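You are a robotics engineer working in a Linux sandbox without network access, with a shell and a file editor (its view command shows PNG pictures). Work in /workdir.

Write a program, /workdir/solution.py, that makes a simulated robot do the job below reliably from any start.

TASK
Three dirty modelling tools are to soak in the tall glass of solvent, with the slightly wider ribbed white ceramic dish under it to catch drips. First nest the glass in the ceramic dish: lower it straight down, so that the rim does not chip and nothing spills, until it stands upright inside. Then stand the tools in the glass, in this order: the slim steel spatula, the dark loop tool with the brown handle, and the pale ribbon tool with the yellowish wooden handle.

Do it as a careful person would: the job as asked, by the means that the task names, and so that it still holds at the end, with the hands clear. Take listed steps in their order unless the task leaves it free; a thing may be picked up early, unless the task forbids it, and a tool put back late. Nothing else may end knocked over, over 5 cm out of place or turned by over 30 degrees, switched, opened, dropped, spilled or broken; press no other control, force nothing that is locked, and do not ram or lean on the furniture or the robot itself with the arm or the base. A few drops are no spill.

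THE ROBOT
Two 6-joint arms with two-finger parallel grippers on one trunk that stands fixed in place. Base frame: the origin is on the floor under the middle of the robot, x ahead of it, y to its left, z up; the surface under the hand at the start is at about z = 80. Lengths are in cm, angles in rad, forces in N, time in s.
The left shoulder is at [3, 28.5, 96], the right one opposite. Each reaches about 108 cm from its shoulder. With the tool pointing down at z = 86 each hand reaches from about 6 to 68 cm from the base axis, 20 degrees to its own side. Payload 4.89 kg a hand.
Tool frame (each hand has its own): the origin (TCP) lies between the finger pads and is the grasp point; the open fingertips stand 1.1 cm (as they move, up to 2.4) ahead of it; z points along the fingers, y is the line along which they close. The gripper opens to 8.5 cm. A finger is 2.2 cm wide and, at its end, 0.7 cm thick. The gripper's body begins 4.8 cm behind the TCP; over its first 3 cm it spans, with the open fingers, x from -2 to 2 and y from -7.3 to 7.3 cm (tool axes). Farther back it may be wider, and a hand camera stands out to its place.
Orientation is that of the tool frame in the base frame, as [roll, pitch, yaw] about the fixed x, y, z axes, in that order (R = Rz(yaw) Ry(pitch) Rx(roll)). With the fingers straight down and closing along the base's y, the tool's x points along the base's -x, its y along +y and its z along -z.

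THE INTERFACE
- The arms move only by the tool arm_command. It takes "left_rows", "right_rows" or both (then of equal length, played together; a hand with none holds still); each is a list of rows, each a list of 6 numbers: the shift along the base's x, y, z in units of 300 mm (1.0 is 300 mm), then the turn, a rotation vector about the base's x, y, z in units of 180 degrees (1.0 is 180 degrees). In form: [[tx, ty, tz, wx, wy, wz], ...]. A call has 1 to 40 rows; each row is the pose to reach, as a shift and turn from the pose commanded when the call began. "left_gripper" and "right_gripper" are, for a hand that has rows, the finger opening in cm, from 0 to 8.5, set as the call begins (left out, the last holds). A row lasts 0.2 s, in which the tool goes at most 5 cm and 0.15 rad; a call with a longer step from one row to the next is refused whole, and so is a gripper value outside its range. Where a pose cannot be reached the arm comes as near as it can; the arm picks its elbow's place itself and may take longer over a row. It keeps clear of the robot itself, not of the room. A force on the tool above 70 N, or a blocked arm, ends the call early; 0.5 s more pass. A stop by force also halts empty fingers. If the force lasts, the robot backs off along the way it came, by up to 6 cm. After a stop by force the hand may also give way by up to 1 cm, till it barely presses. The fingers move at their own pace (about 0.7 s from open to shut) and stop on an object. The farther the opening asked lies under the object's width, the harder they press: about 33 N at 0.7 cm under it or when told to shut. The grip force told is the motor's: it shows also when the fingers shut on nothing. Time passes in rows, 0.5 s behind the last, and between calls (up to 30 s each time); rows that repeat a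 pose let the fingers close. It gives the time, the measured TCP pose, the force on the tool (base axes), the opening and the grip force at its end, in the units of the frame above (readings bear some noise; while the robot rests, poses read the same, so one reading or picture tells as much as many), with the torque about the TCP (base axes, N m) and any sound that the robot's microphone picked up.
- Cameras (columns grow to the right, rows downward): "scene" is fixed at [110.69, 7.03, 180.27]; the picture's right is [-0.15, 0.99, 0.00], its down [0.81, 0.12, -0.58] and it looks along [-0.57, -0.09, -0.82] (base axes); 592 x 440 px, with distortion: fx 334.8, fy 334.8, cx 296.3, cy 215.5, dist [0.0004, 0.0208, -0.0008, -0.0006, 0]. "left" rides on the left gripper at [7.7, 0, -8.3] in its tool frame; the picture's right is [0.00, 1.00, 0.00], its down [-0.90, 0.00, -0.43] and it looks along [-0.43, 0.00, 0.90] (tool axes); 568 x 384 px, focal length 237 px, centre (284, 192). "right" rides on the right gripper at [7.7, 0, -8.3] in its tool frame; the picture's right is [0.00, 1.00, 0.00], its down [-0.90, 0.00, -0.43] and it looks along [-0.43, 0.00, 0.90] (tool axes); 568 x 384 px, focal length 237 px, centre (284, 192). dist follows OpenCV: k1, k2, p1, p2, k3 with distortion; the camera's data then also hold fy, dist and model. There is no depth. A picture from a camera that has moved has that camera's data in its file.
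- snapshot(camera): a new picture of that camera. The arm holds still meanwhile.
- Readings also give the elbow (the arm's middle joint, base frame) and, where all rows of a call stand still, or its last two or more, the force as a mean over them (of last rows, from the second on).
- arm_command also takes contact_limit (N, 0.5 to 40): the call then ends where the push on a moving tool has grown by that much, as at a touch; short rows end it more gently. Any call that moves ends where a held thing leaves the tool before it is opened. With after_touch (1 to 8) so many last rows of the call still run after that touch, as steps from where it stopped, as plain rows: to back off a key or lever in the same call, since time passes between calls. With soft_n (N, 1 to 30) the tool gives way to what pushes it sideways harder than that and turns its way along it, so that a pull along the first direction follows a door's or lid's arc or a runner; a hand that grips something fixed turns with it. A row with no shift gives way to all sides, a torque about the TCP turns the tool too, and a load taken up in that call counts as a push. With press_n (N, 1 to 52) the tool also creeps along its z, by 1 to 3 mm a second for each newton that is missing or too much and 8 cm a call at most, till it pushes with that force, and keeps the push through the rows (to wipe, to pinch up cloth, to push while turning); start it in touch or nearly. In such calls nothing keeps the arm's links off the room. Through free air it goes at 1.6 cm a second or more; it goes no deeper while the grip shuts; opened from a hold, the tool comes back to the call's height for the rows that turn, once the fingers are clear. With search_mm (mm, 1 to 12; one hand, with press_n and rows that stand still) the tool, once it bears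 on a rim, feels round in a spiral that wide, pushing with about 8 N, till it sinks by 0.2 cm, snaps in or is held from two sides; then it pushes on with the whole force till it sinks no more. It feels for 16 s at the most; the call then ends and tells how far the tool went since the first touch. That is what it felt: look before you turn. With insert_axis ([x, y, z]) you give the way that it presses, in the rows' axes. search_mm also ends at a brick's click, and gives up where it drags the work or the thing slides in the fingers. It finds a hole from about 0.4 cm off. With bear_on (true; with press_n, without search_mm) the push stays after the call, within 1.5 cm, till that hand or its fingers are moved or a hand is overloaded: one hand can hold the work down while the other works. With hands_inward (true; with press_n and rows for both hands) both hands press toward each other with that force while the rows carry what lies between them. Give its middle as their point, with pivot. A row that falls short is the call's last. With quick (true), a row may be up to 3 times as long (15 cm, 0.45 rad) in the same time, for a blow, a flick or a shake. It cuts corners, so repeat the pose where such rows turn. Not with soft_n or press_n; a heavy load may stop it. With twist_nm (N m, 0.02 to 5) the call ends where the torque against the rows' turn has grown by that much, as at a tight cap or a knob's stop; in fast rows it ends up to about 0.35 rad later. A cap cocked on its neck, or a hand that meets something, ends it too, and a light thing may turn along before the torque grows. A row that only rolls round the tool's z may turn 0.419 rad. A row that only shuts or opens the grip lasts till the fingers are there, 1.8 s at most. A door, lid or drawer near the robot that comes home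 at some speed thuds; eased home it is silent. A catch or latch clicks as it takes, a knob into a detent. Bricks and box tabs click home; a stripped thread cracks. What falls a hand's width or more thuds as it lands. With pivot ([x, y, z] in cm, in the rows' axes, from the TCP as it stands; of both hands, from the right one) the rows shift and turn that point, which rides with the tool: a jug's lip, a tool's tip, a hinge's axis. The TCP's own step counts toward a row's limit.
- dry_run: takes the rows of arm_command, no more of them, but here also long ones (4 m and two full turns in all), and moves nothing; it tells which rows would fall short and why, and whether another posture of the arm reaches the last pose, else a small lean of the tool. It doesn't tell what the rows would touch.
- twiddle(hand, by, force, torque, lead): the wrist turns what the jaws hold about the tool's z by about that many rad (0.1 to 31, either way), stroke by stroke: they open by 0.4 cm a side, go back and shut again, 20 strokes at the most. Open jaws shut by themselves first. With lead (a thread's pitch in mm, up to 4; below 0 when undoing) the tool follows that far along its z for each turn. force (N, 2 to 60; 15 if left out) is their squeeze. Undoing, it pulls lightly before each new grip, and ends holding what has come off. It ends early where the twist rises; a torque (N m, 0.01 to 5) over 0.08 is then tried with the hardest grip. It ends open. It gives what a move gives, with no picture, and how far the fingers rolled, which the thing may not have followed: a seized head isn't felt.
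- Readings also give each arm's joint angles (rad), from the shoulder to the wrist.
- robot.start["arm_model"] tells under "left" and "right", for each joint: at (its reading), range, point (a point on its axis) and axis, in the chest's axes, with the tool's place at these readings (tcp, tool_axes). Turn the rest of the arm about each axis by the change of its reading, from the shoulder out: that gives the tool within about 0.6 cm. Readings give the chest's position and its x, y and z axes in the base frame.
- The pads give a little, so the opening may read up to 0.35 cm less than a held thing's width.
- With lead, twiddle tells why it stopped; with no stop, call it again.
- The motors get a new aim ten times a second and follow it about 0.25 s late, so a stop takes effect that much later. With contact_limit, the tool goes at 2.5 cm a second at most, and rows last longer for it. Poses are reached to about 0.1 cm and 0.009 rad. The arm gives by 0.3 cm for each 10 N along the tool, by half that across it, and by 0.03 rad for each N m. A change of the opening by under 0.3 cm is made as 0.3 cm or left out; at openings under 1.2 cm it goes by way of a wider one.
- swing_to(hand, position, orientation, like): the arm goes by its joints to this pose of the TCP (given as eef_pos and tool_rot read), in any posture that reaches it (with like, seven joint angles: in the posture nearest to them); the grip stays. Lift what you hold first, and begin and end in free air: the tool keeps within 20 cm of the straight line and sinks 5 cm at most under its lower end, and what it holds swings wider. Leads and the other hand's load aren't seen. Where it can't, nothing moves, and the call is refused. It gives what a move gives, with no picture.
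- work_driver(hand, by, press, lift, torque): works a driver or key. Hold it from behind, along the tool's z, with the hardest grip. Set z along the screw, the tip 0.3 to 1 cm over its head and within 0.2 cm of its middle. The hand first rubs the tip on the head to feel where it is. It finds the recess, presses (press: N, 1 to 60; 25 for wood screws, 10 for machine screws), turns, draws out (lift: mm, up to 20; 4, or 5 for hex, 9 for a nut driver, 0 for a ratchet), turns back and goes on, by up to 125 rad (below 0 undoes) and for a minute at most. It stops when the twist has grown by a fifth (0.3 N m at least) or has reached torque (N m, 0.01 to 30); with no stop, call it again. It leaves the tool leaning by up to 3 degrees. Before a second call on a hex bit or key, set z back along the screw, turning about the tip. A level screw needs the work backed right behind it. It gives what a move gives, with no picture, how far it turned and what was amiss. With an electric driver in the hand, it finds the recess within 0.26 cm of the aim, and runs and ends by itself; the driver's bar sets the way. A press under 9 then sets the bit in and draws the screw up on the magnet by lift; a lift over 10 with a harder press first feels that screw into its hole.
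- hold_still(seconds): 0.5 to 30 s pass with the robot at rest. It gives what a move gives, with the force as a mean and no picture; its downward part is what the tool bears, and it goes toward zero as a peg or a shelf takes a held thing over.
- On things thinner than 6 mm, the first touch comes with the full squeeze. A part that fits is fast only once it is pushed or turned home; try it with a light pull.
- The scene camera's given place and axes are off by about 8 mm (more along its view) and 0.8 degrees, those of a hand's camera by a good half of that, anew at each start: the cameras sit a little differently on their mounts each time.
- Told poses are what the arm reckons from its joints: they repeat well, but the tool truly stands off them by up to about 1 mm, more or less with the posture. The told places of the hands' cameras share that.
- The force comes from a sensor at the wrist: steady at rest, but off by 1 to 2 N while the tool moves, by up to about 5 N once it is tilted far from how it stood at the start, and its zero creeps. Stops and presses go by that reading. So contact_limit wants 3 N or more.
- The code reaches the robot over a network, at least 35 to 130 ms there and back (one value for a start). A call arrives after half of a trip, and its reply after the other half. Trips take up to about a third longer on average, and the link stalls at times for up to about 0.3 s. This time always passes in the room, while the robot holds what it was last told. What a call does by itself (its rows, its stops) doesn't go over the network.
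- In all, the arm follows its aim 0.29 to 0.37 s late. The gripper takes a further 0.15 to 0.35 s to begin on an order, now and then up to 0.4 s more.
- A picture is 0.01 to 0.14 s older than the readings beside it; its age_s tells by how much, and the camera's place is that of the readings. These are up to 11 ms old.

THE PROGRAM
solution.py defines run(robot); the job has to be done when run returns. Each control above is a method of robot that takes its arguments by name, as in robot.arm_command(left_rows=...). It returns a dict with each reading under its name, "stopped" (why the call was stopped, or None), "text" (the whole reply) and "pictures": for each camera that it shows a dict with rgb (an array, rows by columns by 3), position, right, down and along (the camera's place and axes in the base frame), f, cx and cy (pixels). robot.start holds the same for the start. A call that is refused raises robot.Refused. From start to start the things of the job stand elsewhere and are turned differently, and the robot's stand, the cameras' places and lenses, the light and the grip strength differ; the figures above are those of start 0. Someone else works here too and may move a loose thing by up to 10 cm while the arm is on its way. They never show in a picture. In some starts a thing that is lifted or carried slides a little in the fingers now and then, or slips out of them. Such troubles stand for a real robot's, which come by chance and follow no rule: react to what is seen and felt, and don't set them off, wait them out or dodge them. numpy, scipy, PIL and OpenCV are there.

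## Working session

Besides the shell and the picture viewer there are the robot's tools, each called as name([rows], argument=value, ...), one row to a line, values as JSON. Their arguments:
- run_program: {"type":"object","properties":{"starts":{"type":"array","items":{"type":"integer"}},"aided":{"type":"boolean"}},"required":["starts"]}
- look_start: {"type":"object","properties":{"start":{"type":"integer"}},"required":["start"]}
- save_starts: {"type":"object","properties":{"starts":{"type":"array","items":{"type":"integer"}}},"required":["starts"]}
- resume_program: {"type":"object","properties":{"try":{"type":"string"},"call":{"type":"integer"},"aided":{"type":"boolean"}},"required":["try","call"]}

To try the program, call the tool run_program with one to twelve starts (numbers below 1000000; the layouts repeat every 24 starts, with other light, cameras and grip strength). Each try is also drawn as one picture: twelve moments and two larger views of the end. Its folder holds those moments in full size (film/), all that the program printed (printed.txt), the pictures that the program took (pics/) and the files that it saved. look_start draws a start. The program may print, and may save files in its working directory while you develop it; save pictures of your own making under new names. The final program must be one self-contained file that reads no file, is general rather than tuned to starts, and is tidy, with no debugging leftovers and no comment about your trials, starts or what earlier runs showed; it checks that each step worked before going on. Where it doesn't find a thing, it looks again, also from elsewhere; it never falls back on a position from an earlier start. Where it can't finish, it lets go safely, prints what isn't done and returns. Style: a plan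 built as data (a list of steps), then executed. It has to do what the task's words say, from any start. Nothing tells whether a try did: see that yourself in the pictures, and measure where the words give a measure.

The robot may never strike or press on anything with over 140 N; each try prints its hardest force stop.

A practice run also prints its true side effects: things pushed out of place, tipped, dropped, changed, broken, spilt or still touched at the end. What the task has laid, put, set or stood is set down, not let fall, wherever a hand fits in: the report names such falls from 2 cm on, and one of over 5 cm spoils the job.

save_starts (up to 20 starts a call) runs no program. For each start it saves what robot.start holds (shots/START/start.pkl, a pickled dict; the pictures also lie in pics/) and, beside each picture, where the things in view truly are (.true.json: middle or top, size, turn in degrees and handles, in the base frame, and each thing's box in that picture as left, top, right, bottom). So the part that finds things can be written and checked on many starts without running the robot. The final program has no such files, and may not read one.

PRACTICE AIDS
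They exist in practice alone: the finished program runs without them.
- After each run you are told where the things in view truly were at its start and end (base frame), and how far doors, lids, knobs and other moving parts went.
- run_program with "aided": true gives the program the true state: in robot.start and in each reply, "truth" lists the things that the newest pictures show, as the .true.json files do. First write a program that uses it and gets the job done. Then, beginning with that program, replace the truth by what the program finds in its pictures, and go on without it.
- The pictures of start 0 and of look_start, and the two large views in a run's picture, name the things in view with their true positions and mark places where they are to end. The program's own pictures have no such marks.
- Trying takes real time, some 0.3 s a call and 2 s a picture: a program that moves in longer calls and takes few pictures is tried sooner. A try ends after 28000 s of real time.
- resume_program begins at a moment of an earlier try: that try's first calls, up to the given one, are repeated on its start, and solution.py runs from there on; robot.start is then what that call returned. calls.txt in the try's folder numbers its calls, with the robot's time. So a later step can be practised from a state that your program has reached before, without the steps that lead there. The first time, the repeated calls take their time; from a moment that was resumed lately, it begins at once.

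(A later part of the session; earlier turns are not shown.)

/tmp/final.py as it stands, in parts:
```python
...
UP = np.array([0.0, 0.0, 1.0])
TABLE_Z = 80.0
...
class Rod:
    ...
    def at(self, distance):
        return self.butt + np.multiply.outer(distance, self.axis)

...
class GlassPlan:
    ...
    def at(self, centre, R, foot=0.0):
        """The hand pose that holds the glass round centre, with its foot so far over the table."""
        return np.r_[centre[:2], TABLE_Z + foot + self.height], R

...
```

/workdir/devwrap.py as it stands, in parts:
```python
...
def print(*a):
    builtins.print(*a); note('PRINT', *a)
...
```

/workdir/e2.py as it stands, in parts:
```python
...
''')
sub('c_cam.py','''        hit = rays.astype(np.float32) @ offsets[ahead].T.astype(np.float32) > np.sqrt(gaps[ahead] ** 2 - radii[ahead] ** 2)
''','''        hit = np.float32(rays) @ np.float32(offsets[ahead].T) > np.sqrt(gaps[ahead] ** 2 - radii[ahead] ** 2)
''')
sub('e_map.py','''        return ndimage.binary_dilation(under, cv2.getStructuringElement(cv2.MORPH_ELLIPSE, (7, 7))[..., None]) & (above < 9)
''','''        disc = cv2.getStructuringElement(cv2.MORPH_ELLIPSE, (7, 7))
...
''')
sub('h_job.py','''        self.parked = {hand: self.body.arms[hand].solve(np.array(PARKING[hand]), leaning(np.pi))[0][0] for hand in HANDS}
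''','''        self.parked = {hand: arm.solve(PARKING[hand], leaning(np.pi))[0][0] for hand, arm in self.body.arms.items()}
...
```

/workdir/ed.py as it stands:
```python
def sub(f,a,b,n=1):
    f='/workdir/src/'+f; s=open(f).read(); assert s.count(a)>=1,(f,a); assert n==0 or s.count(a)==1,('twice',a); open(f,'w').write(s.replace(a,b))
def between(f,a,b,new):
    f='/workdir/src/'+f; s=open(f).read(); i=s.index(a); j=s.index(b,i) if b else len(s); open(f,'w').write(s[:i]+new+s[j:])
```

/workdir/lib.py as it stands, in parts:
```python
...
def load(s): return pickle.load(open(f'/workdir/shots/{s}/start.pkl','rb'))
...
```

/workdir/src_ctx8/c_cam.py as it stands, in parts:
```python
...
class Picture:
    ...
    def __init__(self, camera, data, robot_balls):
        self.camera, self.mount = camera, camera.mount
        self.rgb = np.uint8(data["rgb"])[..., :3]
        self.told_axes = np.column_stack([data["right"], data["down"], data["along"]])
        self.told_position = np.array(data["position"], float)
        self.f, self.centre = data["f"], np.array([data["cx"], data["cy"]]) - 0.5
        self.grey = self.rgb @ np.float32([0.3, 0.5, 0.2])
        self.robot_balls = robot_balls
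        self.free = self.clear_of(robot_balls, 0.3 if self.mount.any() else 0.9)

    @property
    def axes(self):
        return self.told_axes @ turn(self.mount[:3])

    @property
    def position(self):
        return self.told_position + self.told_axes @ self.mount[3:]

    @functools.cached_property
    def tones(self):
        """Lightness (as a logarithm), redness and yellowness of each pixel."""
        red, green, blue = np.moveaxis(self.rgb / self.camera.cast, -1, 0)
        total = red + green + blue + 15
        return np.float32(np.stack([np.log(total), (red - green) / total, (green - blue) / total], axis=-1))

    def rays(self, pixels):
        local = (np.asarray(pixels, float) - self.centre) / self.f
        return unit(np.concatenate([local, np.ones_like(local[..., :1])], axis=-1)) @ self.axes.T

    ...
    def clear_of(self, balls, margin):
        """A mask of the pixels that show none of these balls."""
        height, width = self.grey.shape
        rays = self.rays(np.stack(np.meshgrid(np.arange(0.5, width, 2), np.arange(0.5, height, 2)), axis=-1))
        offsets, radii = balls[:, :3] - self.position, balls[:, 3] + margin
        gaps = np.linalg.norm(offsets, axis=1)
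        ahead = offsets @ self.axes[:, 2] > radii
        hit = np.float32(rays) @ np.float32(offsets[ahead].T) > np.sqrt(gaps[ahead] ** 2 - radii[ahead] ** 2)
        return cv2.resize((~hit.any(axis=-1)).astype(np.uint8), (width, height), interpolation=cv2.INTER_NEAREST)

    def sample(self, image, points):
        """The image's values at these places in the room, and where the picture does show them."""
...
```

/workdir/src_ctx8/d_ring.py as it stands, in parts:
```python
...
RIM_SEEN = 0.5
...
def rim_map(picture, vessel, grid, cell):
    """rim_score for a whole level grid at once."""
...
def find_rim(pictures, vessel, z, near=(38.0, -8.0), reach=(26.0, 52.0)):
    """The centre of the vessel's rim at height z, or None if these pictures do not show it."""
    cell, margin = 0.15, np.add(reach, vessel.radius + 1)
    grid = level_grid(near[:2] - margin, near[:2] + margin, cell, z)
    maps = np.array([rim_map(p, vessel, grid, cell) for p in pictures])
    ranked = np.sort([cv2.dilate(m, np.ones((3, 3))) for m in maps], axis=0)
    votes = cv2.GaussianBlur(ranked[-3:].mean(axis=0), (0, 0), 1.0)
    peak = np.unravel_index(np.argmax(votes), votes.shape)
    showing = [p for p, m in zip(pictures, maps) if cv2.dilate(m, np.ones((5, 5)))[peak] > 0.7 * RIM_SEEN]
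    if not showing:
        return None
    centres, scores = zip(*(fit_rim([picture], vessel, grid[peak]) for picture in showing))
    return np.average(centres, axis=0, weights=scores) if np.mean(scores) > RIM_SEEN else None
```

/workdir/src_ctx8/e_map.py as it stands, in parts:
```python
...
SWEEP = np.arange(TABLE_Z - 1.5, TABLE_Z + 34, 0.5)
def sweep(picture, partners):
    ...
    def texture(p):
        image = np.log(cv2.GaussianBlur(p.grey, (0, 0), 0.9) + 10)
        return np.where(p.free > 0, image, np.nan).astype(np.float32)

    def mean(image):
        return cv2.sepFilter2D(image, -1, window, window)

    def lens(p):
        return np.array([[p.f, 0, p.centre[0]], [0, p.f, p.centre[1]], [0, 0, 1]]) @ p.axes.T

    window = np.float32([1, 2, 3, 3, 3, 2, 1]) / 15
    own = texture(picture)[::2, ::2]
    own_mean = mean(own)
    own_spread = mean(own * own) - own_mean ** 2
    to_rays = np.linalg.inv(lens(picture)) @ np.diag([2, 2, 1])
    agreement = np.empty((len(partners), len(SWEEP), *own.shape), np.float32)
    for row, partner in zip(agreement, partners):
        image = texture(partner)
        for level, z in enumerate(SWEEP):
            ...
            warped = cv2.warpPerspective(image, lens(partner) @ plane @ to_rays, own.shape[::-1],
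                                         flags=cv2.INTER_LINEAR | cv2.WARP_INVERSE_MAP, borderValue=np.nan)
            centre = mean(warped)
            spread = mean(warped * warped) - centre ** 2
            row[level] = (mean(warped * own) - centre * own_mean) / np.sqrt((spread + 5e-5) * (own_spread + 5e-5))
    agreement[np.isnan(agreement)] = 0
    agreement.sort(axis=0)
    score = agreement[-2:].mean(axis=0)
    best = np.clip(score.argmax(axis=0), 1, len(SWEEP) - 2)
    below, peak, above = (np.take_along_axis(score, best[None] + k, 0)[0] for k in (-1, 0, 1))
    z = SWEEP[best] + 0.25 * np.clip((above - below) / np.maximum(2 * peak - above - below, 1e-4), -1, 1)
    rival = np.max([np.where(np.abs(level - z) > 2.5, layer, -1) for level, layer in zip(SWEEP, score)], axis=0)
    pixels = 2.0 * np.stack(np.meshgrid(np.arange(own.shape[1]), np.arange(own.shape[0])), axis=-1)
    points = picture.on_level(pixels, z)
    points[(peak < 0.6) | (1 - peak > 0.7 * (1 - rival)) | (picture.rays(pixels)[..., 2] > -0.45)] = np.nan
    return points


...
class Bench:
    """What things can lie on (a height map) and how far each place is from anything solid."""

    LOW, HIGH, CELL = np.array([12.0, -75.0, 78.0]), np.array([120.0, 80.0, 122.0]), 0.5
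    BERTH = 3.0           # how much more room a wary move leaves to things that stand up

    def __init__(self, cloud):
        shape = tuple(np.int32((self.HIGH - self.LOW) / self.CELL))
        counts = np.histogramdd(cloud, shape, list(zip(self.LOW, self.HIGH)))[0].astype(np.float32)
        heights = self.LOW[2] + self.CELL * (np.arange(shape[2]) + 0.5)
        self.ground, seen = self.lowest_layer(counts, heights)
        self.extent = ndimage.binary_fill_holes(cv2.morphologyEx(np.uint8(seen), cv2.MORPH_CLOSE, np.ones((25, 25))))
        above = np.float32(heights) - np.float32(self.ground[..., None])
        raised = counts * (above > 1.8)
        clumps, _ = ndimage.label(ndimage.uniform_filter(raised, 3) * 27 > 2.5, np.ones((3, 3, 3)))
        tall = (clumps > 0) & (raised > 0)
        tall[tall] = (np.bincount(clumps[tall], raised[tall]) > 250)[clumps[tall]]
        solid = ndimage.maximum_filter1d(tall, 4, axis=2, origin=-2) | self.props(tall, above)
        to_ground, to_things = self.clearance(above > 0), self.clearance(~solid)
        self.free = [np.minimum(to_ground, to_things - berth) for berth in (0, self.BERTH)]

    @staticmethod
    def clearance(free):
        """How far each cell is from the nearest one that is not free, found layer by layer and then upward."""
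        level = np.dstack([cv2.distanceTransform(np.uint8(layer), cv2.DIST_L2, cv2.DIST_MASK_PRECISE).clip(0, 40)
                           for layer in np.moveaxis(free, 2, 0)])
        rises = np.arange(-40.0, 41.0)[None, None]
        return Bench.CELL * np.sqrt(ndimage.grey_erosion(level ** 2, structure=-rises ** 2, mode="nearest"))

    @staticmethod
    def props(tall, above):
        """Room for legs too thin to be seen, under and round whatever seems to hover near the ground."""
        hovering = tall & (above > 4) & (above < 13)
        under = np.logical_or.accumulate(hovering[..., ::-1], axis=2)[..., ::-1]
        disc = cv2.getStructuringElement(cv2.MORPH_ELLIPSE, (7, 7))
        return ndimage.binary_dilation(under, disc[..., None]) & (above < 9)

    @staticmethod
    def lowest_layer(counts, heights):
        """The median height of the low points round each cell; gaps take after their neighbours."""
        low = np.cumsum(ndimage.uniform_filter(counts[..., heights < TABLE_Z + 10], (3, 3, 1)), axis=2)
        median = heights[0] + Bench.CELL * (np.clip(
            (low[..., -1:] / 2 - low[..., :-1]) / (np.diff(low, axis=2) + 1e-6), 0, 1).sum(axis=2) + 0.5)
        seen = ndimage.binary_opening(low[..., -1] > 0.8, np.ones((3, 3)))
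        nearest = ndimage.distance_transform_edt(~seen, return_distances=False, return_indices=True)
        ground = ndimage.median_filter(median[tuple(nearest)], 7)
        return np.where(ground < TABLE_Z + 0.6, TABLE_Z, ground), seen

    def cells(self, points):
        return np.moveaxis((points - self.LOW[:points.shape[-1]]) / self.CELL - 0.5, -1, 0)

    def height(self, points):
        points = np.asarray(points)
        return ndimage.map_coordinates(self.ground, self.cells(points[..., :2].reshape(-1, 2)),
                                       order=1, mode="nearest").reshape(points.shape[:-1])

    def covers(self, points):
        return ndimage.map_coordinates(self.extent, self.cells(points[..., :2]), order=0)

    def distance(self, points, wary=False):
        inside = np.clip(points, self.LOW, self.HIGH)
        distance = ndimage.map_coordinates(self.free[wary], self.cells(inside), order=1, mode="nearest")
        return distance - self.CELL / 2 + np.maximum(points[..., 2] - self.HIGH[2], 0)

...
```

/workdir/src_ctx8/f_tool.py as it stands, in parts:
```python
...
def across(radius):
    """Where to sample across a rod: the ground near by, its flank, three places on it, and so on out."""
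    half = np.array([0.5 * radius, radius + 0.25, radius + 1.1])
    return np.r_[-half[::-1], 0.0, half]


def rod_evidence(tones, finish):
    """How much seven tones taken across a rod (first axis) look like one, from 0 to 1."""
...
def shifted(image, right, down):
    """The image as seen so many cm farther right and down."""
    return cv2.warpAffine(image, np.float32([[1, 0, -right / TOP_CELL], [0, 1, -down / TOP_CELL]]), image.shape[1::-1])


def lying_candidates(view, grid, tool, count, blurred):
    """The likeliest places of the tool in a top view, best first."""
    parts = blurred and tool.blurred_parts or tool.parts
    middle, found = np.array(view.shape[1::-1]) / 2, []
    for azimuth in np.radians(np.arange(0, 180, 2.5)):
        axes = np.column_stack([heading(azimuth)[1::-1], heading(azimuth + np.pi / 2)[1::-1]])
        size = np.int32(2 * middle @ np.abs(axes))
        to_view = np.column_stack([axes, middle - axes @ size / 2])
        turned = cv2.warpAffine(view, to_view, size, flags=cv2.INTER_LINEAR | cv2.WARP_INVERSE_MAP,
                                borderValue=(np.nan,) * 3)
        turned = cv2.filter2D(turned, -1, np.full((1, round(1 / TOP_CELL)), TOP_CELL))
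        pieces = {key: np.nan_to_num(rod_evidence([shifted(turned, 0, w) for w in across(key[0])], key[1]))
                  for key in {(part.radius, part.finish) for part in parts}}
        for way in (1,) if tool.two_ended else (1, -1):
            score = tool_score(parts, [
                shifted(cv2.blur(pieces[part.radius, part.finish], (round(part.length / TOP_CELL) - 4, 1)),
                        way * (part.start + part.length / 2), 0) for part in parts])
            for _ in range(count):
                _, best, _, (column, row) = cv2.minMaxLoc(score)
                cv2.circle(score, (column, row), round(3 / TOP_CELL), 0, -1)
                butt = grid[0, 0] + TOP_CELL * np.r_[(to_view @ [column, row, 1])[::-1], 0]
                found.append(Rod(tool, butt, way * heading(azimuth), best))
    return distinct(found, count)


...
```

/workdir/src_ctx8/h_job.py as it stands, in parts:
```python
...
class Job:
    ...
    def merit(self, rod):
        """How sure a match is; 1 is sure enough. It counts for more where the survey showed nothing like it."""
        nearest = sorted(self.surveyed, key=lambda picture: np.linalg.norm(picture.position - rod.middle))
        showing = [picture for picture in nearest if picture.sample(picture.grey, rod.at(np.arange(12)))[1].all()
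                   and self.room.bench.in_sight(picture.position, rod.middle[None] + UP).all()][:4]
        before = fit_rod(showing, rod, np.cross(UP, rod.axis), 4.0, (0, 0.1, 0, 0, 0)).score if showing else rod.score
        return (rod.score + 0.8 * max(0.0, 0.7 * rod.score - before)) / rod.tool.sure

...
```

```bash
cd /workdir && grep -n "\.grey\|\.tones\|\.free\b" src/*.py | cut -c1-170; cat > e3.py <<'EOF'
from ed import *
# pictures: derived images are made when needed
sub('c_cam.py','''        self.grey = self.rgb @ np.float32([0.3, 0.5, 0.2])
        self.robot_balls''','''        self.robot_balls''')
sub('c_cam.py','''    @functools.cached_property
    def tones(self):''','''    @property
    def grey(self):
        return self.rgb @ np.float32([0.3, 0.5, 0.2])

    @property
    @functools.lru_cache(maxsize=7)
    def tones(self):''')
sub('c_cam.py','height, width = self.grey.shape','height, width, _ = self.rgb.shape')
sub('h_job.py','picture.sample(picture.grey, rod.at(np.arange(12)))','picture.sample(picture.free, rod.at(np.arange(12)))')
# rims
between('d_ring.py','    maps = np.array([rim_map(','    if not showing:','''    maps = [np.float16(cv2.dilate(rim_map(p, vessel, grid, cell), np.ones((3, 3)))) for p in pictures]
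    votes = np.array([np.sort(np.float32(rows), axis=0)[-3:].mean(axis=0) for rows in zip(*maps)])
    peak = np.unravel_index(np.argmax(cv2.GaussianBlur(votes, (0, 0), 1.0)), votes.shape)
    around = tuple(slice(max(index - 1, 0), index + 2) for index in peak)
    showing = [p for p, m in zip(pictures, maps) if m[around].max() > 0.7 * RIM_SEEN]
''')
# sweep
between('e_map.py','    window = np.float32([1, 2, 3','    best = np.clip(score.argmax','''    def agreement(partner, image, z):
        plane = np.eye(3) + np.outer(picture.position - partner.position, UP) / (z - picture.position[2])
        warped = cv2.warpPerspective(image, lens(partner) @ plane @ to_rays, own.shape[::-1],
                                     flags=cv2.INTER_LINEAR | cv2.WARP_INVERSE_MAP, borderValue=np.nan)
        centre = mean(warped)
        spread = mean(warped * warped) - centre ** 2
        return np.nan_to_num((mean(warped * own) - centre * own_mean) / np.sqrt((spread + 5e-5) * (own_spread + 5e-5)))

    window = np.float32([1, 2, 3, 3, 3, 2, 1]) / 15
    own, textures = texture(picture)[::2, ::2], [(partner, texture(partner)) for partner in partners]
    own_mean = mean(own)
    own_spread = mean(own * own) - own_mean ** 2
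    to_rays = np.linalg.inv(lens(picture)) @ np.diag([2, 2, 1])
    score = np.array([np.sort([agreement(*pair, z) for pair in textures], axis=0)[-2:].mean(axis=0) for z in SWEEP])
''')
sub('e_map.py','''    rival = np.max([np.where(np.abs(level - z) > 2.5, layer, -1) for level, layer in zip(SWEEP, score)], axis=0)
''','''    rival = np.max(score, axis=0, initial=-1, where=[np.abs(level - z) > 2.5 for level in SWEEP])
''')
sub('e_map.py','''(picture.rays(pixels)[..., 2] > -0.45)] = np.nan
    return points''','''(picture.rays(pixels)[..., 2] > -0.45)] = np.nan
    return np.float32(points)''')
# bench
between('e_map.py','    BERTH = 3.0 ','    @staticmethod\n    def lowest_layer','''    BERTH = 3.0           # how much more room a wary move leaves to things that stand up
    GRAIN = 0.01          # distances are kept as whole multiples of this

    def __init__(self, cloud):
        counts = np.zeros(np.int32((self.HIGH - self.LOW) / self.CELL), np.uint16)
        inside = np.all((cloud > self.LOW) & (cloud < self.HIGH), axis=1)
        np.add.at(counts, tuple(np.int32((cloud[inside] - self.LOW) / self.CELL).T), 1)
        self.heights = self.LOW[2] + self.CELL * (np.arange(counts.shape[2]) + 0.5)
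        self.ground, seen = self.lowest_layer(counts)
        self.extent = ndimage.binary_fill_holes(cv2.morphologyEx(np.uint8(seen), cv2.MORPH_CLOSE, np.ones((25, 25))))
        counts *= self.above(1.8)
        tall = self.clumped(counts)
        solid = ndimage.maximum_filter1d(tall, 4, axis=2, origin=-2) | self.props(tall)
        to_ground, to_things = self.clearance(self.above(0)), self.clearance(~solid)
        self.free = [np.minimum(to_ground, to_things - round(berth / self.GRAIN)) for berth in (0, self.BERTH)]

    def above(self, height):
        """The cells that are more than so high over the ground."""
        return self.heights > self.ground[..., None] + height

    @staticmethod
    def clumped(counts):
        """The cells whose points belong to a clump that is too big to be noise."""
        clumps, _ = ndimage.label(ndimage.correlate(counts, np.ones((3, 3, 3))) > 2, np.ones((3, 3, 3)))
        kept = np.logical_and(clumps, counts)
        kept[kept] = (np.bincount(clumps[kept], counts[kept]) > 250)[clumps[kept]]
        return kept

    def clearance(self, free):
        """How far each cell is from the nearest one that is not free, found layer by layer and then upward."""
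        squares, rises = np.empty(free.shape, np.int16), np.arange(-40, 41)[None]
        for layer in range(free.shape[2]):
            level = cv2.distanceTransform(np.uint8(free[..., layer]), cv2.DIST_L2, cv2.DIST_MASK_PRECISE)
            squares[..., layer] = np.round(level.clip(0, 40) ** 2)
        for slab in squares:
            nearest = ndimage.grey_erosion(slab, structure=-rises ** 2, mode="nearest")
            slab[:] = np.round(self.CELL / self.GRAIN * np.sqrt(nearest))
        return squares

    def props(self, tall):
        """Room for legs too thin to be seen, under and round whatever seems to hover near the ground."""
        hovering = tall & self.above(4) & ~self.above(13)
        under = np.logical_or.accumulate(hovering[..., ::-1], axis=2)[..., ::-1]
        disc = cv2.getStructuringElement(cv2.MORPH_ELLIPSE, (7, 7))
        return ndimage.binary_dilation(under, disc[..., None]) & ~self.above(9)

''')
sub('e_map.py','''    @staticmethod
    def lowest_layer(counts, heights):''','''    def lowest_layer(self, counts):''')
sub('e_map.py','''ndimage.uniform_filter(counts[..., heights < TABLE_Z + 10], (3, 3, 1)), axis=2)
        median = heights[0] + Bench.CELL *''','''ndimage.uniform_filter(np.float32(counts[..., self.heights < TABLE_Z + 10]), (3, 3, 1)), axis=2)
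        median = self.heights[0] + self.CELL *''')
sub('e_map.py','''        distance = ndimage.map_coordinates(self.free[wary], self.cells(inside), order=1, mode="nearest")
        return distance - self.CELL''','''        grains = ndimage.map_coordinates(self.free[wary], self.cells(inside), float, order=1, mode="nearest")
        return self.GRAIN * grains - self.CELL''')
EOF
python e3.py && awk 'length>120 {print FILENAME": "FNR": "length": "$0}' src/*.py; python m1.py runs/032_start28; python - <<'EOF'
import numpy as np
a,b=np.load('/tmp/m1_src_ctx8.npz'),np.load('/tmp/m1_src.npz')
print(a['cloud'].shape,b['cloud'].shape,np.abs(a['ground']-b['ground']).max())
d=np.abs(a['free']-b['free']*0.01); print(d.max(),(d>0.011).mean())
EOF
```

```text
src/c_cam.py:25:        self.grey = self.rgb @ np.float32([0.3, 0.5, 0.2])
src/c_cam.py:27:        self.free = self.clear_of(robot_balls, 0.3 if self.mount.any() else 0.9)
src/c_cam.py:60:        height, width = self.grey.shape
src/c_cam.py:73:        seen = cv2.remap(self.free, rows, None, cv2.INTER_NEAREST)
src/c_cam.py:92:    marks = [sift.detectAndCompute(np.uint8(255 * (p.grey / 255) ** 0.7), cv2.erode(p.free, np.ones((9, 9))))
src/c_cam.py:121:        picture.free = picture.clear_of(picture.robot_balls, 0.3)
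src/e_map.py:9:        image = np.log(cv2.GaussianBlur(p.grey, (0, 0), 0.9) + 10)
src/e_map.py:10:        return np.where(p.free > 0, image, np.nan).astype(np.float32)
src/e_map.py:86:        self.free = [np.minimum(to_ground, to_things - berth) for berth in (0, self.BERTH)]
src/e_map.py:94:        return Bench.CELL * np.sqrt(ndimage.grey_erosion(level ** 2, structure=-rises ** 2, mode="nearest"))
src/e_map.py:128:        distance = ndimage.map_coordinates(self.free[wary], self.cells(inside), order=1, mode="nearest")
src/f_tool.py:187:            tones, seen = picture.sample(picture.tones, line + np.multiply.outer(across(part.radius), sides))
src/f_tool.py:226:        tones, seen = picture.sample(picture.tones, grid)
src/f_tool.py:311:        tones, seen = picture.sample(picture.tones, grid)
src/f_tool.py:331:            tones, seen = picture.sample(picture.tones, np.array([points - flanks, points, points + flanks]))
src/h_job.py:347:        showing = [picture for picture in nearest if picture.sample(picture.grey, rod.at(np.arange(12)))[1].all()
imports                rss   94 anon   46 peak-anon   46  0.0s
survey_pictures        rss  144 anon   91 peak-anon  116  0.4s
calibrate              rss  138 anon   80 peak-anon  167  13.4s
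balance_colours        rss  138 anon   80 peak-anon   80  0.0s
find_rim               rss  185 anon  127 peak-anon  127  4.2s
find_rim               rss  187 anon  129 peak-anon  129  4.4s
surface_points         rss  207 anon  149 peak-anon  149  15.9s
map_bench              rss  234 anon  175 peak-anon  175  1.6s
dict_values([array([ 24.72780688, -22.27881736,  94.9       ]), array([23.11605713,  5.102672  , 84.6       ])]) 539571
map_bench              rss  268 anon  209 peak-anon  209  1.6s
plan_glass             rss  268 anon  209 peak-anon  209  1.5s
top_view               rss  269 anon  209 peak-anon  209  1.2s
guess                  rss  310 anon  249 peak-anon  249  6.7s
spotted                rss  310 anon  249 peak-anon  249  3.7s
[58.66011179 -6.66701217 85.87725957] [ 0.08715128  0.99614373 -0.0101157 ] 0.7187826452707606 1.1593268472109042
examine                rss  310 anon  249 peak-anon  249  4.9s
plan_grasp             rss  311 anon  249 peak-anon  249  1.4s
plan_laying            rss  311 anon  249 peak-anon  249  0.2s
route                  rss  311 anon  249 peak-anon  249  1.2s
route                  rss  311 anon  249 peak-anon  249  0.6s
route                  rss  311 anon  249 peak-anon  249  1.4s
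carry_tool             rss  311 anon  249 peak-anon  249  0.0s
plan_laying            rss  311 anon  249 peak-anon  249  0.8s
in_fingers             rss  311 anon  249 peak-anon  249  0.1s
top_view               rss  311 anon  249 peak-anon  249  1.0s
guess                  rss  311 anon  249 peak-anon  249  7.2s
spotted                rss  311 anon  249 peak-anon  249  6.3s
[90.85607048 29.97535441 88.30027484] [ 0.3731935  -0.92712757 -0.03407456] 0.3432687544710721 1.006380828209078
examine                rss  311 anon  249 peak-anon  249  6.8s
plan_grasp             rss  311 anon  249 peak-anon  249  0.6s
plan_laying            rss  311 anon  249 peak-anon  249  0.2s
route                  rss  311 anon  249 peak-anon  249  1.5s
route                  rss  311 anon  249 peak-anon  249  0.6s
route                  rss  311 anon  249 peak-anon  249  1.4s
carry_tool             rss  311 anon  249 peak-anon  249  0.0s
plan_laying            rss  311 anon  249 peak-anon  249  0.8s
in_fingers             rss  311 anon  249 peak-anon  249  0.1s
top_view               rss  311 anon  249 peak-anon  249  1.4s
guess                  rss  313 anon  251 peak-anon  251  15.3s
spotted                rss  313 anon  251 peak-anon  251  3.5s
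[87.67195145 21.81646882 87.78385867] [ 0.70968142 -0.69857764 -0.09133216] 0.6087549689545151 1.1485942810462548
examine                rss  313 anon  251 peak-anon  251  9.1s
plan_grasp             rss  313 anon  251 peak-anon  251  0.8s
plan_laying            rss  313 anon  251 peak-anon  251  0.2s
route                  rss  313 anon  251 peak-anon  251  1.4s
route                  rss  313 anon  251 peak-anon  251  0.6s
route                  rss  313 anon  251 peak-anon  251  1.4s
carry_tool             rss  313 anon  251 peak-anon  251  0.0s
plan_laying            rss  313 anon  251 peak-anon  251  0.8s
in_fingers             rss  313 anon  251 peak-anon  251  0.1s
find_rim               rss  313 anon  251 peak-anon  251  0.2s
standing_in            rss  313 anon  251 peak-anon  251  3.4s
[0.891761540568777, 0.6653997474076278, 0.7737693926764405]
find_rim               rss  313 anon  251 peak-anon  251  1.2s
spotted                rss  313 anon  251 peak-anon  251  18.1s
(539571, 3) (539571, 3) 0.005120277404785156
0.5043826293945308 0.015573323965461062
```

```bash
cd /workdir && python - <<'EOF'
from ed import *
sub('e_map.py','return np.where(ground < TABLE_Z + 0.6, TABLE_Z, ground), seen','return np.float32(np.where(ground < TABLE_Z + 0.6, TABLE_Z, ground)), seen')
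EOF
MALLOC_MMAP_THRESHOLD_=200000 MALLOC_TRIM_THRESHOLD_=200000 python m1.py runs/032_start28 | awk '!/^\[/ {print}' | head -60; python - <<'EOF'
import numpy as np
a,b=np.load('/tmp/m1_src_ctx8.npz'),np.load('/tmp/m1_src.npz')
print(a['cloud'].shape,b['cloud'].shape,np.abs(a['ground']-b['ground']).max())
d=np.abs(a['free']-b['free']*0.01); print(d.max(),(d>0.011).mean())
EOF
```

```text
imports                rss   94 anon   45 peak-anon   45  0.0s
survey_pictures        rss  126 anon   73 peak-anon  102  0.5s
calibrate              rss  133 anon   75 peak-anon  132  13.9s
balance_colours        rss  133 anon   75 peak-anon   75  0.0s
find_rim               rss  133 anon   75 peak-anon  118  6.8s
find_rim               rss  133 anon   75 peak-anon  121  6.2s
surface_points         rss  140 anon   82 peak-anon  128  21.1s
map_bench              rss  163 anon  104 peak-anon  161  1.3s
dict_values([array([ 24.72780688, -22.27881736,  94.9       ]), array([23.11605713,  5.102672  , 84.6       ])]) 539571
map_bench              rss  163 anon  104 peak-anon  184  1.3s
plan_glass             rss  163 anon  104 peak-anon  143  1.3s
top_view               rss  191 anon  131 peak-anon  154  1.4s
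guess                  rss  183 anon  122 peak-anon  226  8.3s
spotted                rss  185 anon  125 peak-anon  144  4.3s
examine                rss  185 anon  124 peak-anon  160  5.5s
plan_grasp             rss  186 anon  124 peak-anon  130  1.4s
plan_laying            rss  186 anon  125 peak-anon  136  0.2s
route                  rss  186 anon  125 peak-anon  148  1.6s
route                  rss  186 anon  125 peak-anon  163  0.5s
route                  rss  186 anon  125 peak-anon  148  1.7s
carry_tool             rss  186 anon  125 peak-anon  125  0.0s
plan_laying            rss  186 anon  125 peak-anon  136  0.7s
in_fingers             rss  186 anon  124 peak-anon  155  0.2s
top_view               rss  193 anon  132 peak-anon  156  1.5s
guess                  rss  184 anon  123 peak-anon  227  9.8s
spotted                rss  186 anon  125 peak-anon  159  6.9s
examine                rss  184 anon  123 peak-anon  149  8.7s
plan_grasp             rss  184 anon  123 peak-anon  128  0.5s
plan_laying            rss  185 anon  124 peak-anon  135  0.2s
route                  rss  185 anon  124 peak-anon  147  1.6s
route                  rss  185 anon  124 peak-anon  166  0.5s
route                  rss  184 anon  123 peak-anon  146  1.7s
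carry_tool             rss  184 anon  123 peak-anon  123  0.0s
plan_laying            rss  184 anon  123 peak-anon  135  0.7s
in_fingers             rss  185 anon  124 peak-anon  154  0.1s
top_view               rss  193 anon  132 peak-anon  156  1.4s
guess                  rss  184 anon  123 peak-anon  231  18.1s
spotted                rss  186 anon  124 peak-anon  158  3.6s
examine                rss  184 anon  123 peak-anon  165  11.7s
plan_grasp             rss  184 anon  123 peak-anon  128  0.8s
plan_laying            rss  184 anon  123 peak-anon  135  0.2s
route                  rss  184 anon  123 peak-anon  147  2.0s
route                  rss  185 anon  124 peak-anon  166  0.6s
route                  rss  184 anon  123 peak-anon  147  1.9s
carry_tool             rss  184 anon  123 peak-anon  123  0.0s
plan_laying            rss  184 anon  123 peak-anon  135  0.8s
in_fingers             rss  185 anon  124 peak-anon  154  0.2s
find_rim               rss  189 anon  128 peak-anon  160  0.3s
standing_in            rss  189 anon  128 peak-anon  168  4.6s
find_rim               rss  189 anon  128 peak-anon  176  1.7s
spotted                rss  189 anon  128 peak-anon  151  25.4s
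(539571, 3) (539571, 3) 0.005122184753417969
0.5 0.0015401834202237428
```

```bash
cd /workdir && python - <<'EOF'
from ed import *
sub('f_tool.py','''def lying_candidates(view''','''def row_evidence(image, radius, finish):
    """How much each place in an image of tones looks like a rod that lies along its rows."""
    return np.hstack([np.nan_to_num(rod_evidence([shifted(band, 0, w) for w in across(radius)], finish))
                      for band in np.array_split(image, 1 + image.size // 250000, axis=1)])


def lying_candidates(view''')
sub('f_tool.py','''        pieces = {key: np.nan_to_num(rod_evidence([shifted(turned, 0, w) for w in across(key[0])], key[1]))
                  for key in {(part.radius, part.finish) for part in parts}}
''','''        pieces = {key: row_evidence(turned, *key) for key in {(part.radius, part.finish) for part in parts}}
''')
EOF
python m1.py runs/032_start28 | grep -E "^\[|guess|map_bench|standing|dict"; awk 'length>120 {print FILENAME": "FNR": "length": "$0}' src/*.py; sed -n 1,140p src/e_map.py
```

```text
map_bench              rss  234 anon  175 peak-anon  175  1.2s
dict_values([array([ 24.72780688, -22.27881736,  94.9       ]), array([23.11605713,  5.102672  , 84.6       ])]) 539571
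map_bench              rss  268 anon  209 peak-anon  209  1.2s
guess                  rss  269 anon  209 peak-anon  209  5.5s
[58.66011179 -6.66701218 85.87726073] [ 0.08715128  0.99614373 -0.01011587] 0.7187826452707606 1.1593268472109042
guess                  rss  270 anon  209 peak-anon  209  6.0s
[90.85607141 29.97535652 88.30027489] [ 0.3731935  -0.92712757 -0.03407458] 0.3432687544710721 1.006380828209078
guess                  rss  270 anon  209 peak-anon  209  12.0s
[87.67195191 21.81646968 87.78385873] [ 0.70968142 -0.69857763 -0.09133217] 0.6087549689545151 1.1485942810462548
standing_in            rss  270 anon  209 peak-anon  209  2.6s
[0.891761540568777, 0.6653997474076278, 0.7737693926764405]
# ---------------------------------------------------------------- the shape of the bench

SWEEP = np.arange(TABLE_Z - 1.5, TABLE_Z + 34, 0.5)


def sweep(picture, partners):
    """Surface points for every other pixel (NaN where unsure), from the height at which pictures agree."""
    def texture(p):
        image = np.log(cv2.GaussianBlur(p.grey, (0, 0), 0.9) + 10)
        return np.where(p.free > 0, image, np.nan).astype(np.float32)

    def mean(image):
        return cv2.sepFilter2D(image, -1, window, window)

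    def lens(p):
        return np.array([[p.f, 0, p.centre[0]], [0, p.f, p.centre[1]], [0, 0, 1]]) @ p.axes.T

    def agreement(partner, image, z):
        plane = np.eye(3) + np.outer(picture.position - partner.position, UP) / (z - picture.position[2])
        warped = cv2.warpPerspective(image, lens(partner) @ plane @ to_rays, own.shape[::-1],
                                     flags=cv2.INTER_LINEAR | cv2.WARP_INVERSE_MAP, borderValue=np.nan)
        centre = mean(warped)
        spread = mean(warped * warped) - centre ** 2
        return np.nan_to_num((mean(warped * own) - centre * own_mean) / np.sqrt((spread + 5e-5) * (own_spread + 5e-5)))

    window = np.float32([1, 2, 3, 3, 3, 2, 1]) / 15
    own, textures = texture(picture)[::2, ::2], [(partner, texture(partner)) for partner in partners]
    own_mean = mean(own)
    own_spread = mean(own * own) - own_mean ** 2
    to_rays = np.linalg.inv(lens(picture)) @ np.diag([2, 2, 1])
    score = np.array([np.sort([agreement(*pair, z) for pair in textures], axis=0)[-2:].mean(axis=0) for z in SWEEP])
    best = np.clip(score.argmax(axis=0), 1, len(SWEEP) - 2)
    below, peak, above = (np.take_along_axis(score, best[None] + k, 0)[0] for k in (-1, 0, 1))
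    z = SWEEP[best] + 0.25 * np.clip((above - below) / np.maximum(2 * peak - above - below, 1e-4), -1, 1)
    rival = np.max(score, axis=0, initial=-1, where=[np.abs(level - z) > 2.5 for level in SWEEP])
    pixels = 2.0 * np.stack(np.meshgrid(np.arange(own.shape[1]), np.arange(own.shape[0])), axis=-1)
    points = picture.on_level(pixels, z)
    points[(peak < 0.6) | (1 - peak > 0.7 * (1 - rival)) | (picture.rays(pixels)[..., 2] > -0.45)] = np.nan
    return np.float32(points)


def surface_points(pictures):
    """The points on which the sweeps of several pictures agree."""
    def partners(p):
        rest = [o for o in pictures if np.linalg.norm(o.position - p.position) > 4]
        return sorted(rest, key=lambda o: np.linalg.norm(o.position - p.position))[:4]

    sweeps = [sweep(p, partners(p)) for p in pictures]
    cloud = []
    for points in sweeps:
        points = points[np.isfinite(points[..., 2])]
        votes = np.zeros(len(points))
        for witness, theirs in zip(pictures, sweeps):
            column, row = np.round(np.clip(witness.project(points) / 2, -1, 999)).astype(int).T
            inside = (column >= 0) & (row >= 0) & (column < theirs.shape[1]) & (row < theirs.shape[0])
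            behind = np.full(len(points), np.nan)
            behind[inside] = points[inside, 2] - theirs[row[inside], column[inside], 2]
            votes += (np.abs(behind) < 0.7) - 0.5 * (behind > 2.5)
        cloud.append(points[votes >= 2])
    return np.vstack(cloud)


class Bench:
    """What things can lie on (a height map) and how far each place is from anything solid."""

    LOW, HIGH, CELL = np.array([12.0, -75.0, 78.0]), np.array([120.0, 80.0, 122.0]), 0.5
    BERTH = 3.0           # how much more room a wary move leaves to things that stand up
    GRAIN = 0.01          # distances are kept as whole multiples of this

    def __init__(self, cloud):
        counts = np.zeros(np.int32((self.HIGH - self.LOW) / self.CELL), np.uint16)
        inside = np.all((cloud > self.LOW) & (cloud < self.HIGH), axis=1)
        np.add.at(counts, tuple(np.int32((cloud[inside] - self.LOW) / self.CELL).T), 1)
        self.heights = self.LOW[2] + self.CELL * (np.arange(counts.shape[2]) + 0.5)
        self.ground, seen = self.lowest_layer(counts)
        self.extent = ndimage.binary_fill_holes(cv2.morphologyEx(np.uint8(seen), cv2.MORPH_CLOSE, np.ones((25, 25))))
        counts *= self.above(1.8)
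        tall = self.clumped(counts)
        solid = ndimage.maximum_filter1d(tall, 4, axis=2, origin=-2) | self.props(tall)
        to_ground, to_things = self.clearance(self.above(0)), self.clearance(~solid)
        self.free = [np.minimum(to_ground, to_things - round(berth / self.GRAIN)) for berth in (0, self.BERTH)]

    def above(self, height):
        """The cells that are more than so high over the ground."""
        return self.heights > self.ground[..., None] + height

    @staticmethod
    def clumped(counts):
        """The cells whose points belong to a clump that is too big to be noise."""
        clumps, _ = ndimage.label(ndimage.correlate(counts, np.ones((3, 3, 3))) > 2, np.ones((3, 3, 3)))
        kept = np.logical_and(clumps, counts)
        kept[kept] = (np.bincount(clumps[kept], counts[kept]) > 250)[clumps[kept]]
        return kept

    def clearance(self, free):
        """How far each cell is from the nearest one that is not free, found layer by layer and then upward."""
        squares, rises = np.empty(free.shape, np.int16), np.arange(-40, 41)[None]
        for layer in range(free.shape[2]):
            level = cv2.distanceTransform(np.uint8(free[..., layer]), cv2.DIST_L2, cv2.DIST_MASK_PRECISE)
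            squares[..., layer] = np.round(level.clip(0, 40) ** 2)
        for slab in squares:
            nearest = ndimage.grey_erosion(slab, structure=-rises ** 2, mode="nearest")
            slab[:] = np.round(self.CELL / self.GRAIN * np.sqrt(nearest))
        return squares

    def props(self, tall):
        """Room for legs too thin to be seen, under and round whatever seems to hover near the ground."""
        hovering = tall & self.above(4) & ~self.above(13)
        under = np.logical_or.accumulate(hovering[..., ::-1], axis=2)[..., ::-1]
        disc = cv2.getStructuringElement(cv2.MORPH_ELLIPSE, (7, 7))
        return ndimage.binary_dilation(under, disc[..., None]) & ~self.above(9)

    def lowest_layer(self, counts):
        """The median height of the low points round each cell; gaps take after their neighbours."""
        low = np.cumsum(ndimage.uniform_filter(np.float32(counts[..., self.heights < TABLE_Z + 10]), (3, 3, 1)), axis=2)
        median = self.heights[0] + self.CELL * (np.clip(
            (low[..., -1:] / 2 - low[..., :-1]) / (np.diff(low, axis=2) + 1e-6), 0, 1).sum(axis=2) + 0.5)
        seen = ndimage.binary_opening(low[..., -1] > 0.8, np.ones((3, 3)))
        nearest = ndimage.distance_transform_edt(~seen, return_distances=False, return_indices=True)
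        ground = ndimage.median_filter(median[tuple(nearest)], 7)
        return np.float32(np.where(ground < TABLE_Z + 0.6, TABLE_Z, ground)), seen

    def cells(self, points):
        return np.moveaxis((points - self.LOW[:points.shape[-1]]) / self.CELL - 0.5, -1, 0)

    def height(self, points):
        points = np.asarray(points)
        return ndimage.map_coordinates(self.ground, self.cells(points[..., :2].reshape(-1, 2)),
                                       order=1, mode="nearest").reshape(points.shape[:-1])

    def covers(self, points):
        return ndimage.map_coordinates(self.extent, self.cells(points[..., :2]), order=0)

    def distance(self, points, wary=False):
        inside = np.clip(points, self.LOW, self.HIGH)
        grains = ndimage.map_coordinates(self.free[wary], self.cells(inside), float, order=1, mode="nearest")
        return self.GRAIN * grains - self.CELL / 2 + np.maximum(points[..., 2] - self.HIGH[2], 0)

    def in_sight(self, eye, points):
        """Whether nothing solid stands between the eye and each point."""
```

```bash
cd /workdir && ls runs/034_start1008/pics | grep png | tail -48 | tr '\n' ' '; echo; awk '{printf "%s:%s:%s ", $1,$2,substr($4,1,1)}' runs/034_start1008/calls.txt | tr ' ' '\n' | sed -n 195,300p | tr '\n' ' '; cat mont.py; cat runs/034_start1008/pics/$(ls runs/034_start1008/pics | grep json | tail -1)
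```

```text
178_left.png 180_left.png 183_left.png 185_left.png 188_left.png 192_left.png 194_left.png 203_right.png 205_left.png 206_right.png 219_left.png 221_left.png 223_left.png 225_left.png 227_left.png 230_left.png 232_left.png 235_right.png 240_left.png 242_left.png 256_right.png 258_right.png 262_right.png 265_right.png 272_right.png 274_right.png 277_right.png 279_right.png 282_right.png 285_left.png 289_right.png 292_right.png 300_right.png 302_right.png 305_right.png 309_right.png 311_right.png 318_right.png 325_right.png 333_right.png 340_left.png 342_right.png 343_left.png 354_right.png 357_left.png 359_left.png 361_left.png 363_left.png 
195:682.7:s 196:693.5:a 197:699.0:a 198:699.3:s 199:731.9:a 200:737.8:a 201:740.6:a 202:740.9:s 203:744.6:a 204:744.9:s 205:747.0:a 206:751.3:a 207:754.0:a 208:756.5:a 209:767.9:a 210:772.1:a 211:776.4:a 212:779.1:a 213:781.4:a 214:792.6:a 215:795.8:a 216:800.1:a 217:800.3:s 218:805.7:a 219:806.0:s 220:813.8:a 221:816.3:a 222:816.6:s 223:839.0:a 224:841.8:a 225:842.1:s 226:844.6:a 227:847.7:a 228:854.9:a 229:857.7:a 230:862.1:a 231:862.4:s 232:868.7:a 233:869.0:s 234:878.2:a 235:880.7:a 236:881.0:s 237:900.5:a 238:900.8:s 239:908.0:a 240:908.3:s 241:913.8:a 242:920.4:a 243:920.6:s 244:946.1:a 245:950.1:a 246:953.2:a 247:953.5:s 248:957.3:a 249:957.6:s 250:959.4:a 251:962.3:a 252:965.2:a 253:968.3:a 254:973.5:a 255:976.8:a 256:981.2:a 257:981.5:s 258:986.8:a 259:987.0:s 260:993.8:a 261:996.2:a 262:996.4:s 263:1012.2:a 264:1015.1:a 265:1015.3:s 266:1019.1:a 267:1019.3:s 268:1021.0:a 269:1022.9:a 270:1025.8:a 271:1028.7:a 272:1030.3:a 273:1036.5:a 274:1036.7:s 275:1038.5:a 276:1040.5:a 277:1043.2:a 278:1046.1:a 279:1047.7:a 280:1053.8:a 281:1054.0:s 282:1056.0:a 283:1058.2:a 284:1061.0:a 285:1063.9:a 286:1065.5:a 287:1071.6:a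 288:1071.9:s 289:1073.9:a 290:1076.0:a 291:1078.8:a 292:1081.3:a 293:1087.2:a 294:1092.8:a 295:1093.0:s 296:1104.4:a 297:1104.6:s 298:1104.9:s 299:1109.0:a 300:1117.9:a import sys,cv2,numpy as np
def mont(files,out,cols=3,scale=1.0):
    ims=[cv2.imread(f) if isinstance(f,str) else f for f in files]
    H=max(i.shape[0] for i in ims);W=max(i.shape[1] for i in ims)
    ims=[cv2.copyMakeBorder(i,0,H-i.shape[0],0,W-i.shape[1],cv2.BORDER_CONSTANT) for i in ims]
    while len(ims)%cols: ims.append(np.zeros_like(ims[0]))
    m=np.vstack([np.hstack(ims[i:i+cols]) for i in range(0,len(ims),cols)])
    if scale!=1: m=cv2.resize(m,None,fx=scale,fy=scale,interpolation=cv2.INTER_CUBIC if scale>1 else cv2.INTER_AREA)
    cv2.imwrite(out,m)
if __name__=='__main__': mont(sys.argv[4:],sys.argv[1],int(sys.argv[2]),float(sys.argv[3]))
{"position": [33.56, -10.11, 110.23], "right": [-0.9656, 0.26, 0.0023], "down": [0.1343, 0.4913, 0.8605], "along": [0.2226, 0.8313, -0.5093], "f": 237.3, "cx": 284.0, "cy": 192.0, "age_s": 0.048}
```

```bash
cd /workdir/runs/034_start1008/pics && python ../../../mont.py /workdir/v/a.png 4 0.8 256_right.png 258_right.png 262_right.png 265_right.png 272_right.png 274_right.png 277_right.png 282_right.png 289_right.png 292_right.png 300_right.png 302_right.png 309_right.png 311_right.png 318_right.png 333_right.png
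```

```text
(no output)
```

View /workdir/v/a.png

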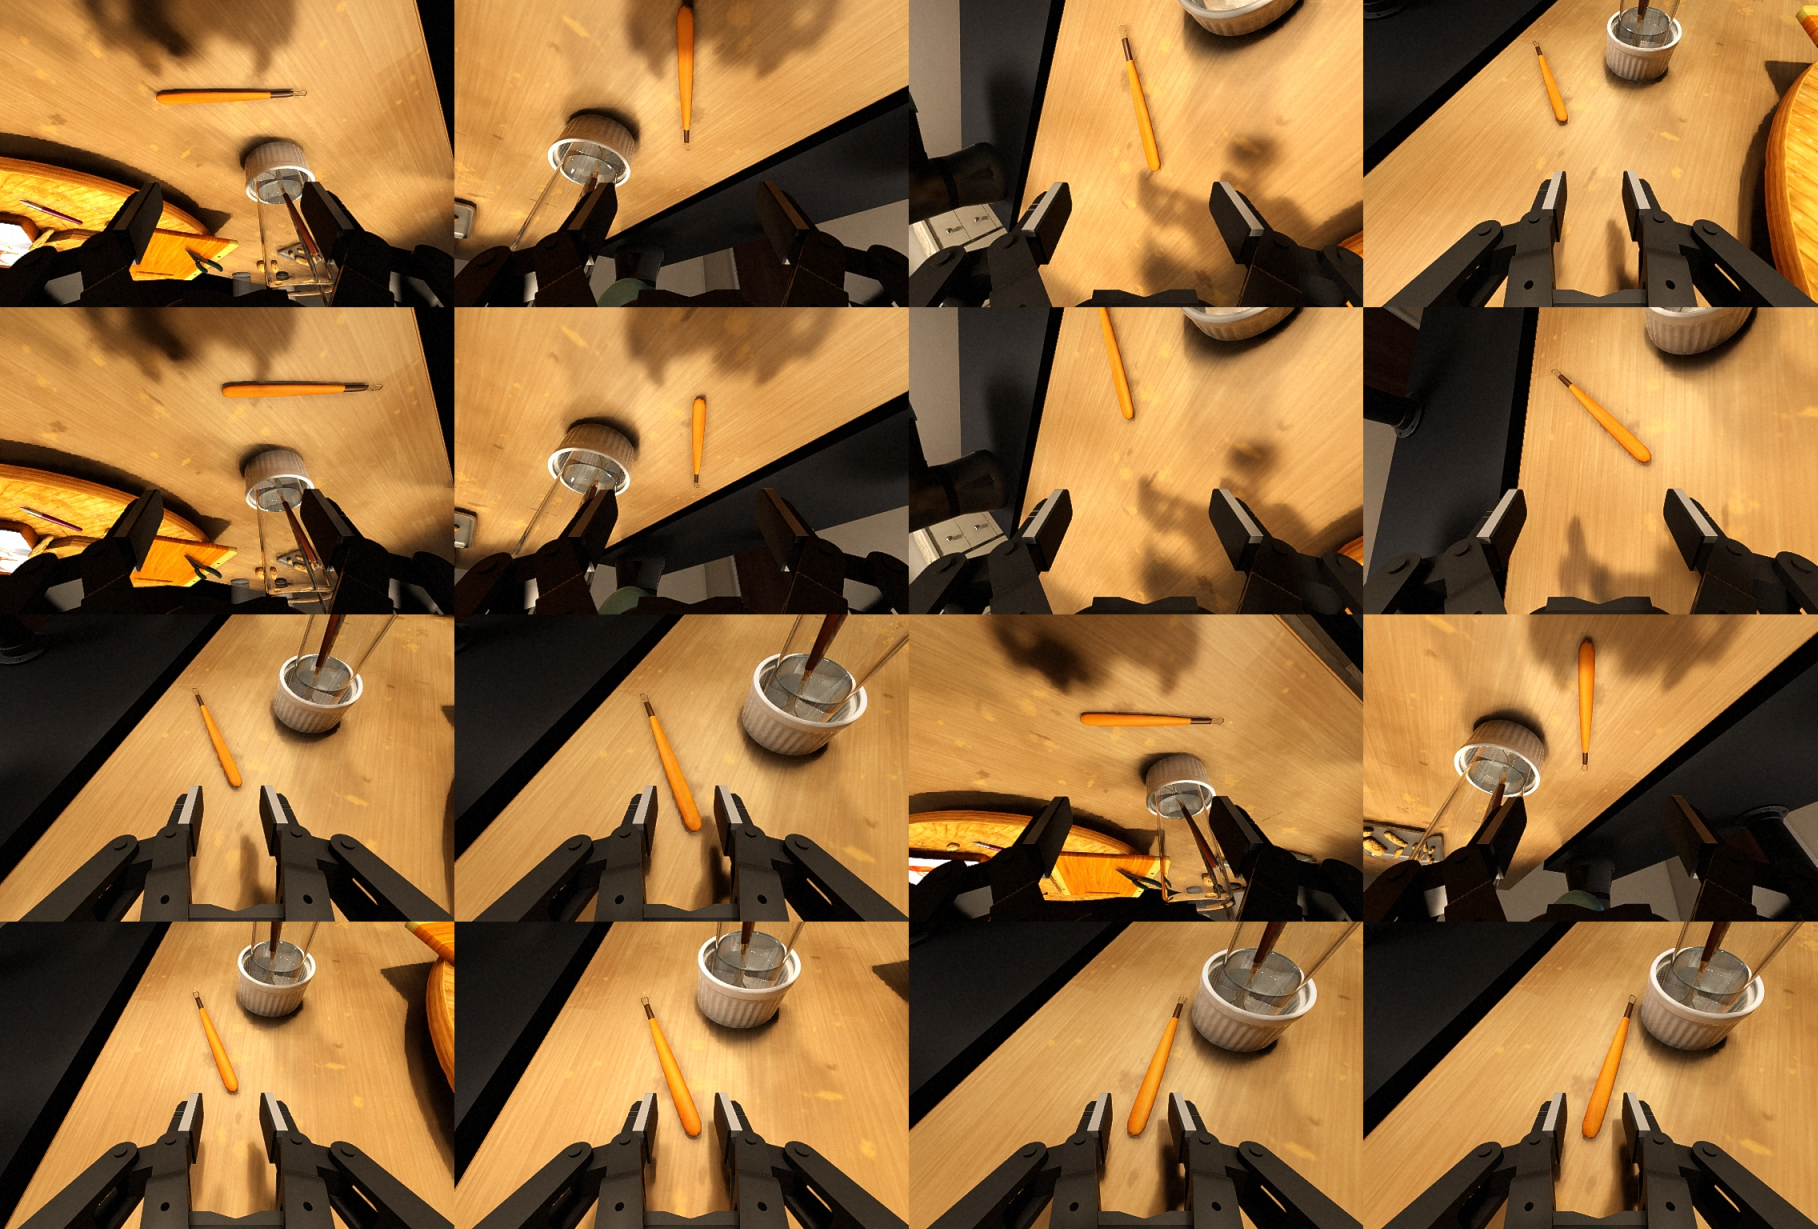

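```bash
cd /workdir && rm -rf src_ctx8b && cp -r src src_ctx8b && cat src/*.py > solution.py && cp solution.py /tmp/final.py && python -m py_compile solution.py && python unused.py; (setsid nohup sh -c 'for i in $(seq 1 400); do free -m | awk "/Mem/ {print \$3, \$7}"; sleep 10; done' > /workdir/memlog.txt 2>&1 &)
```

```text
unused def run
```

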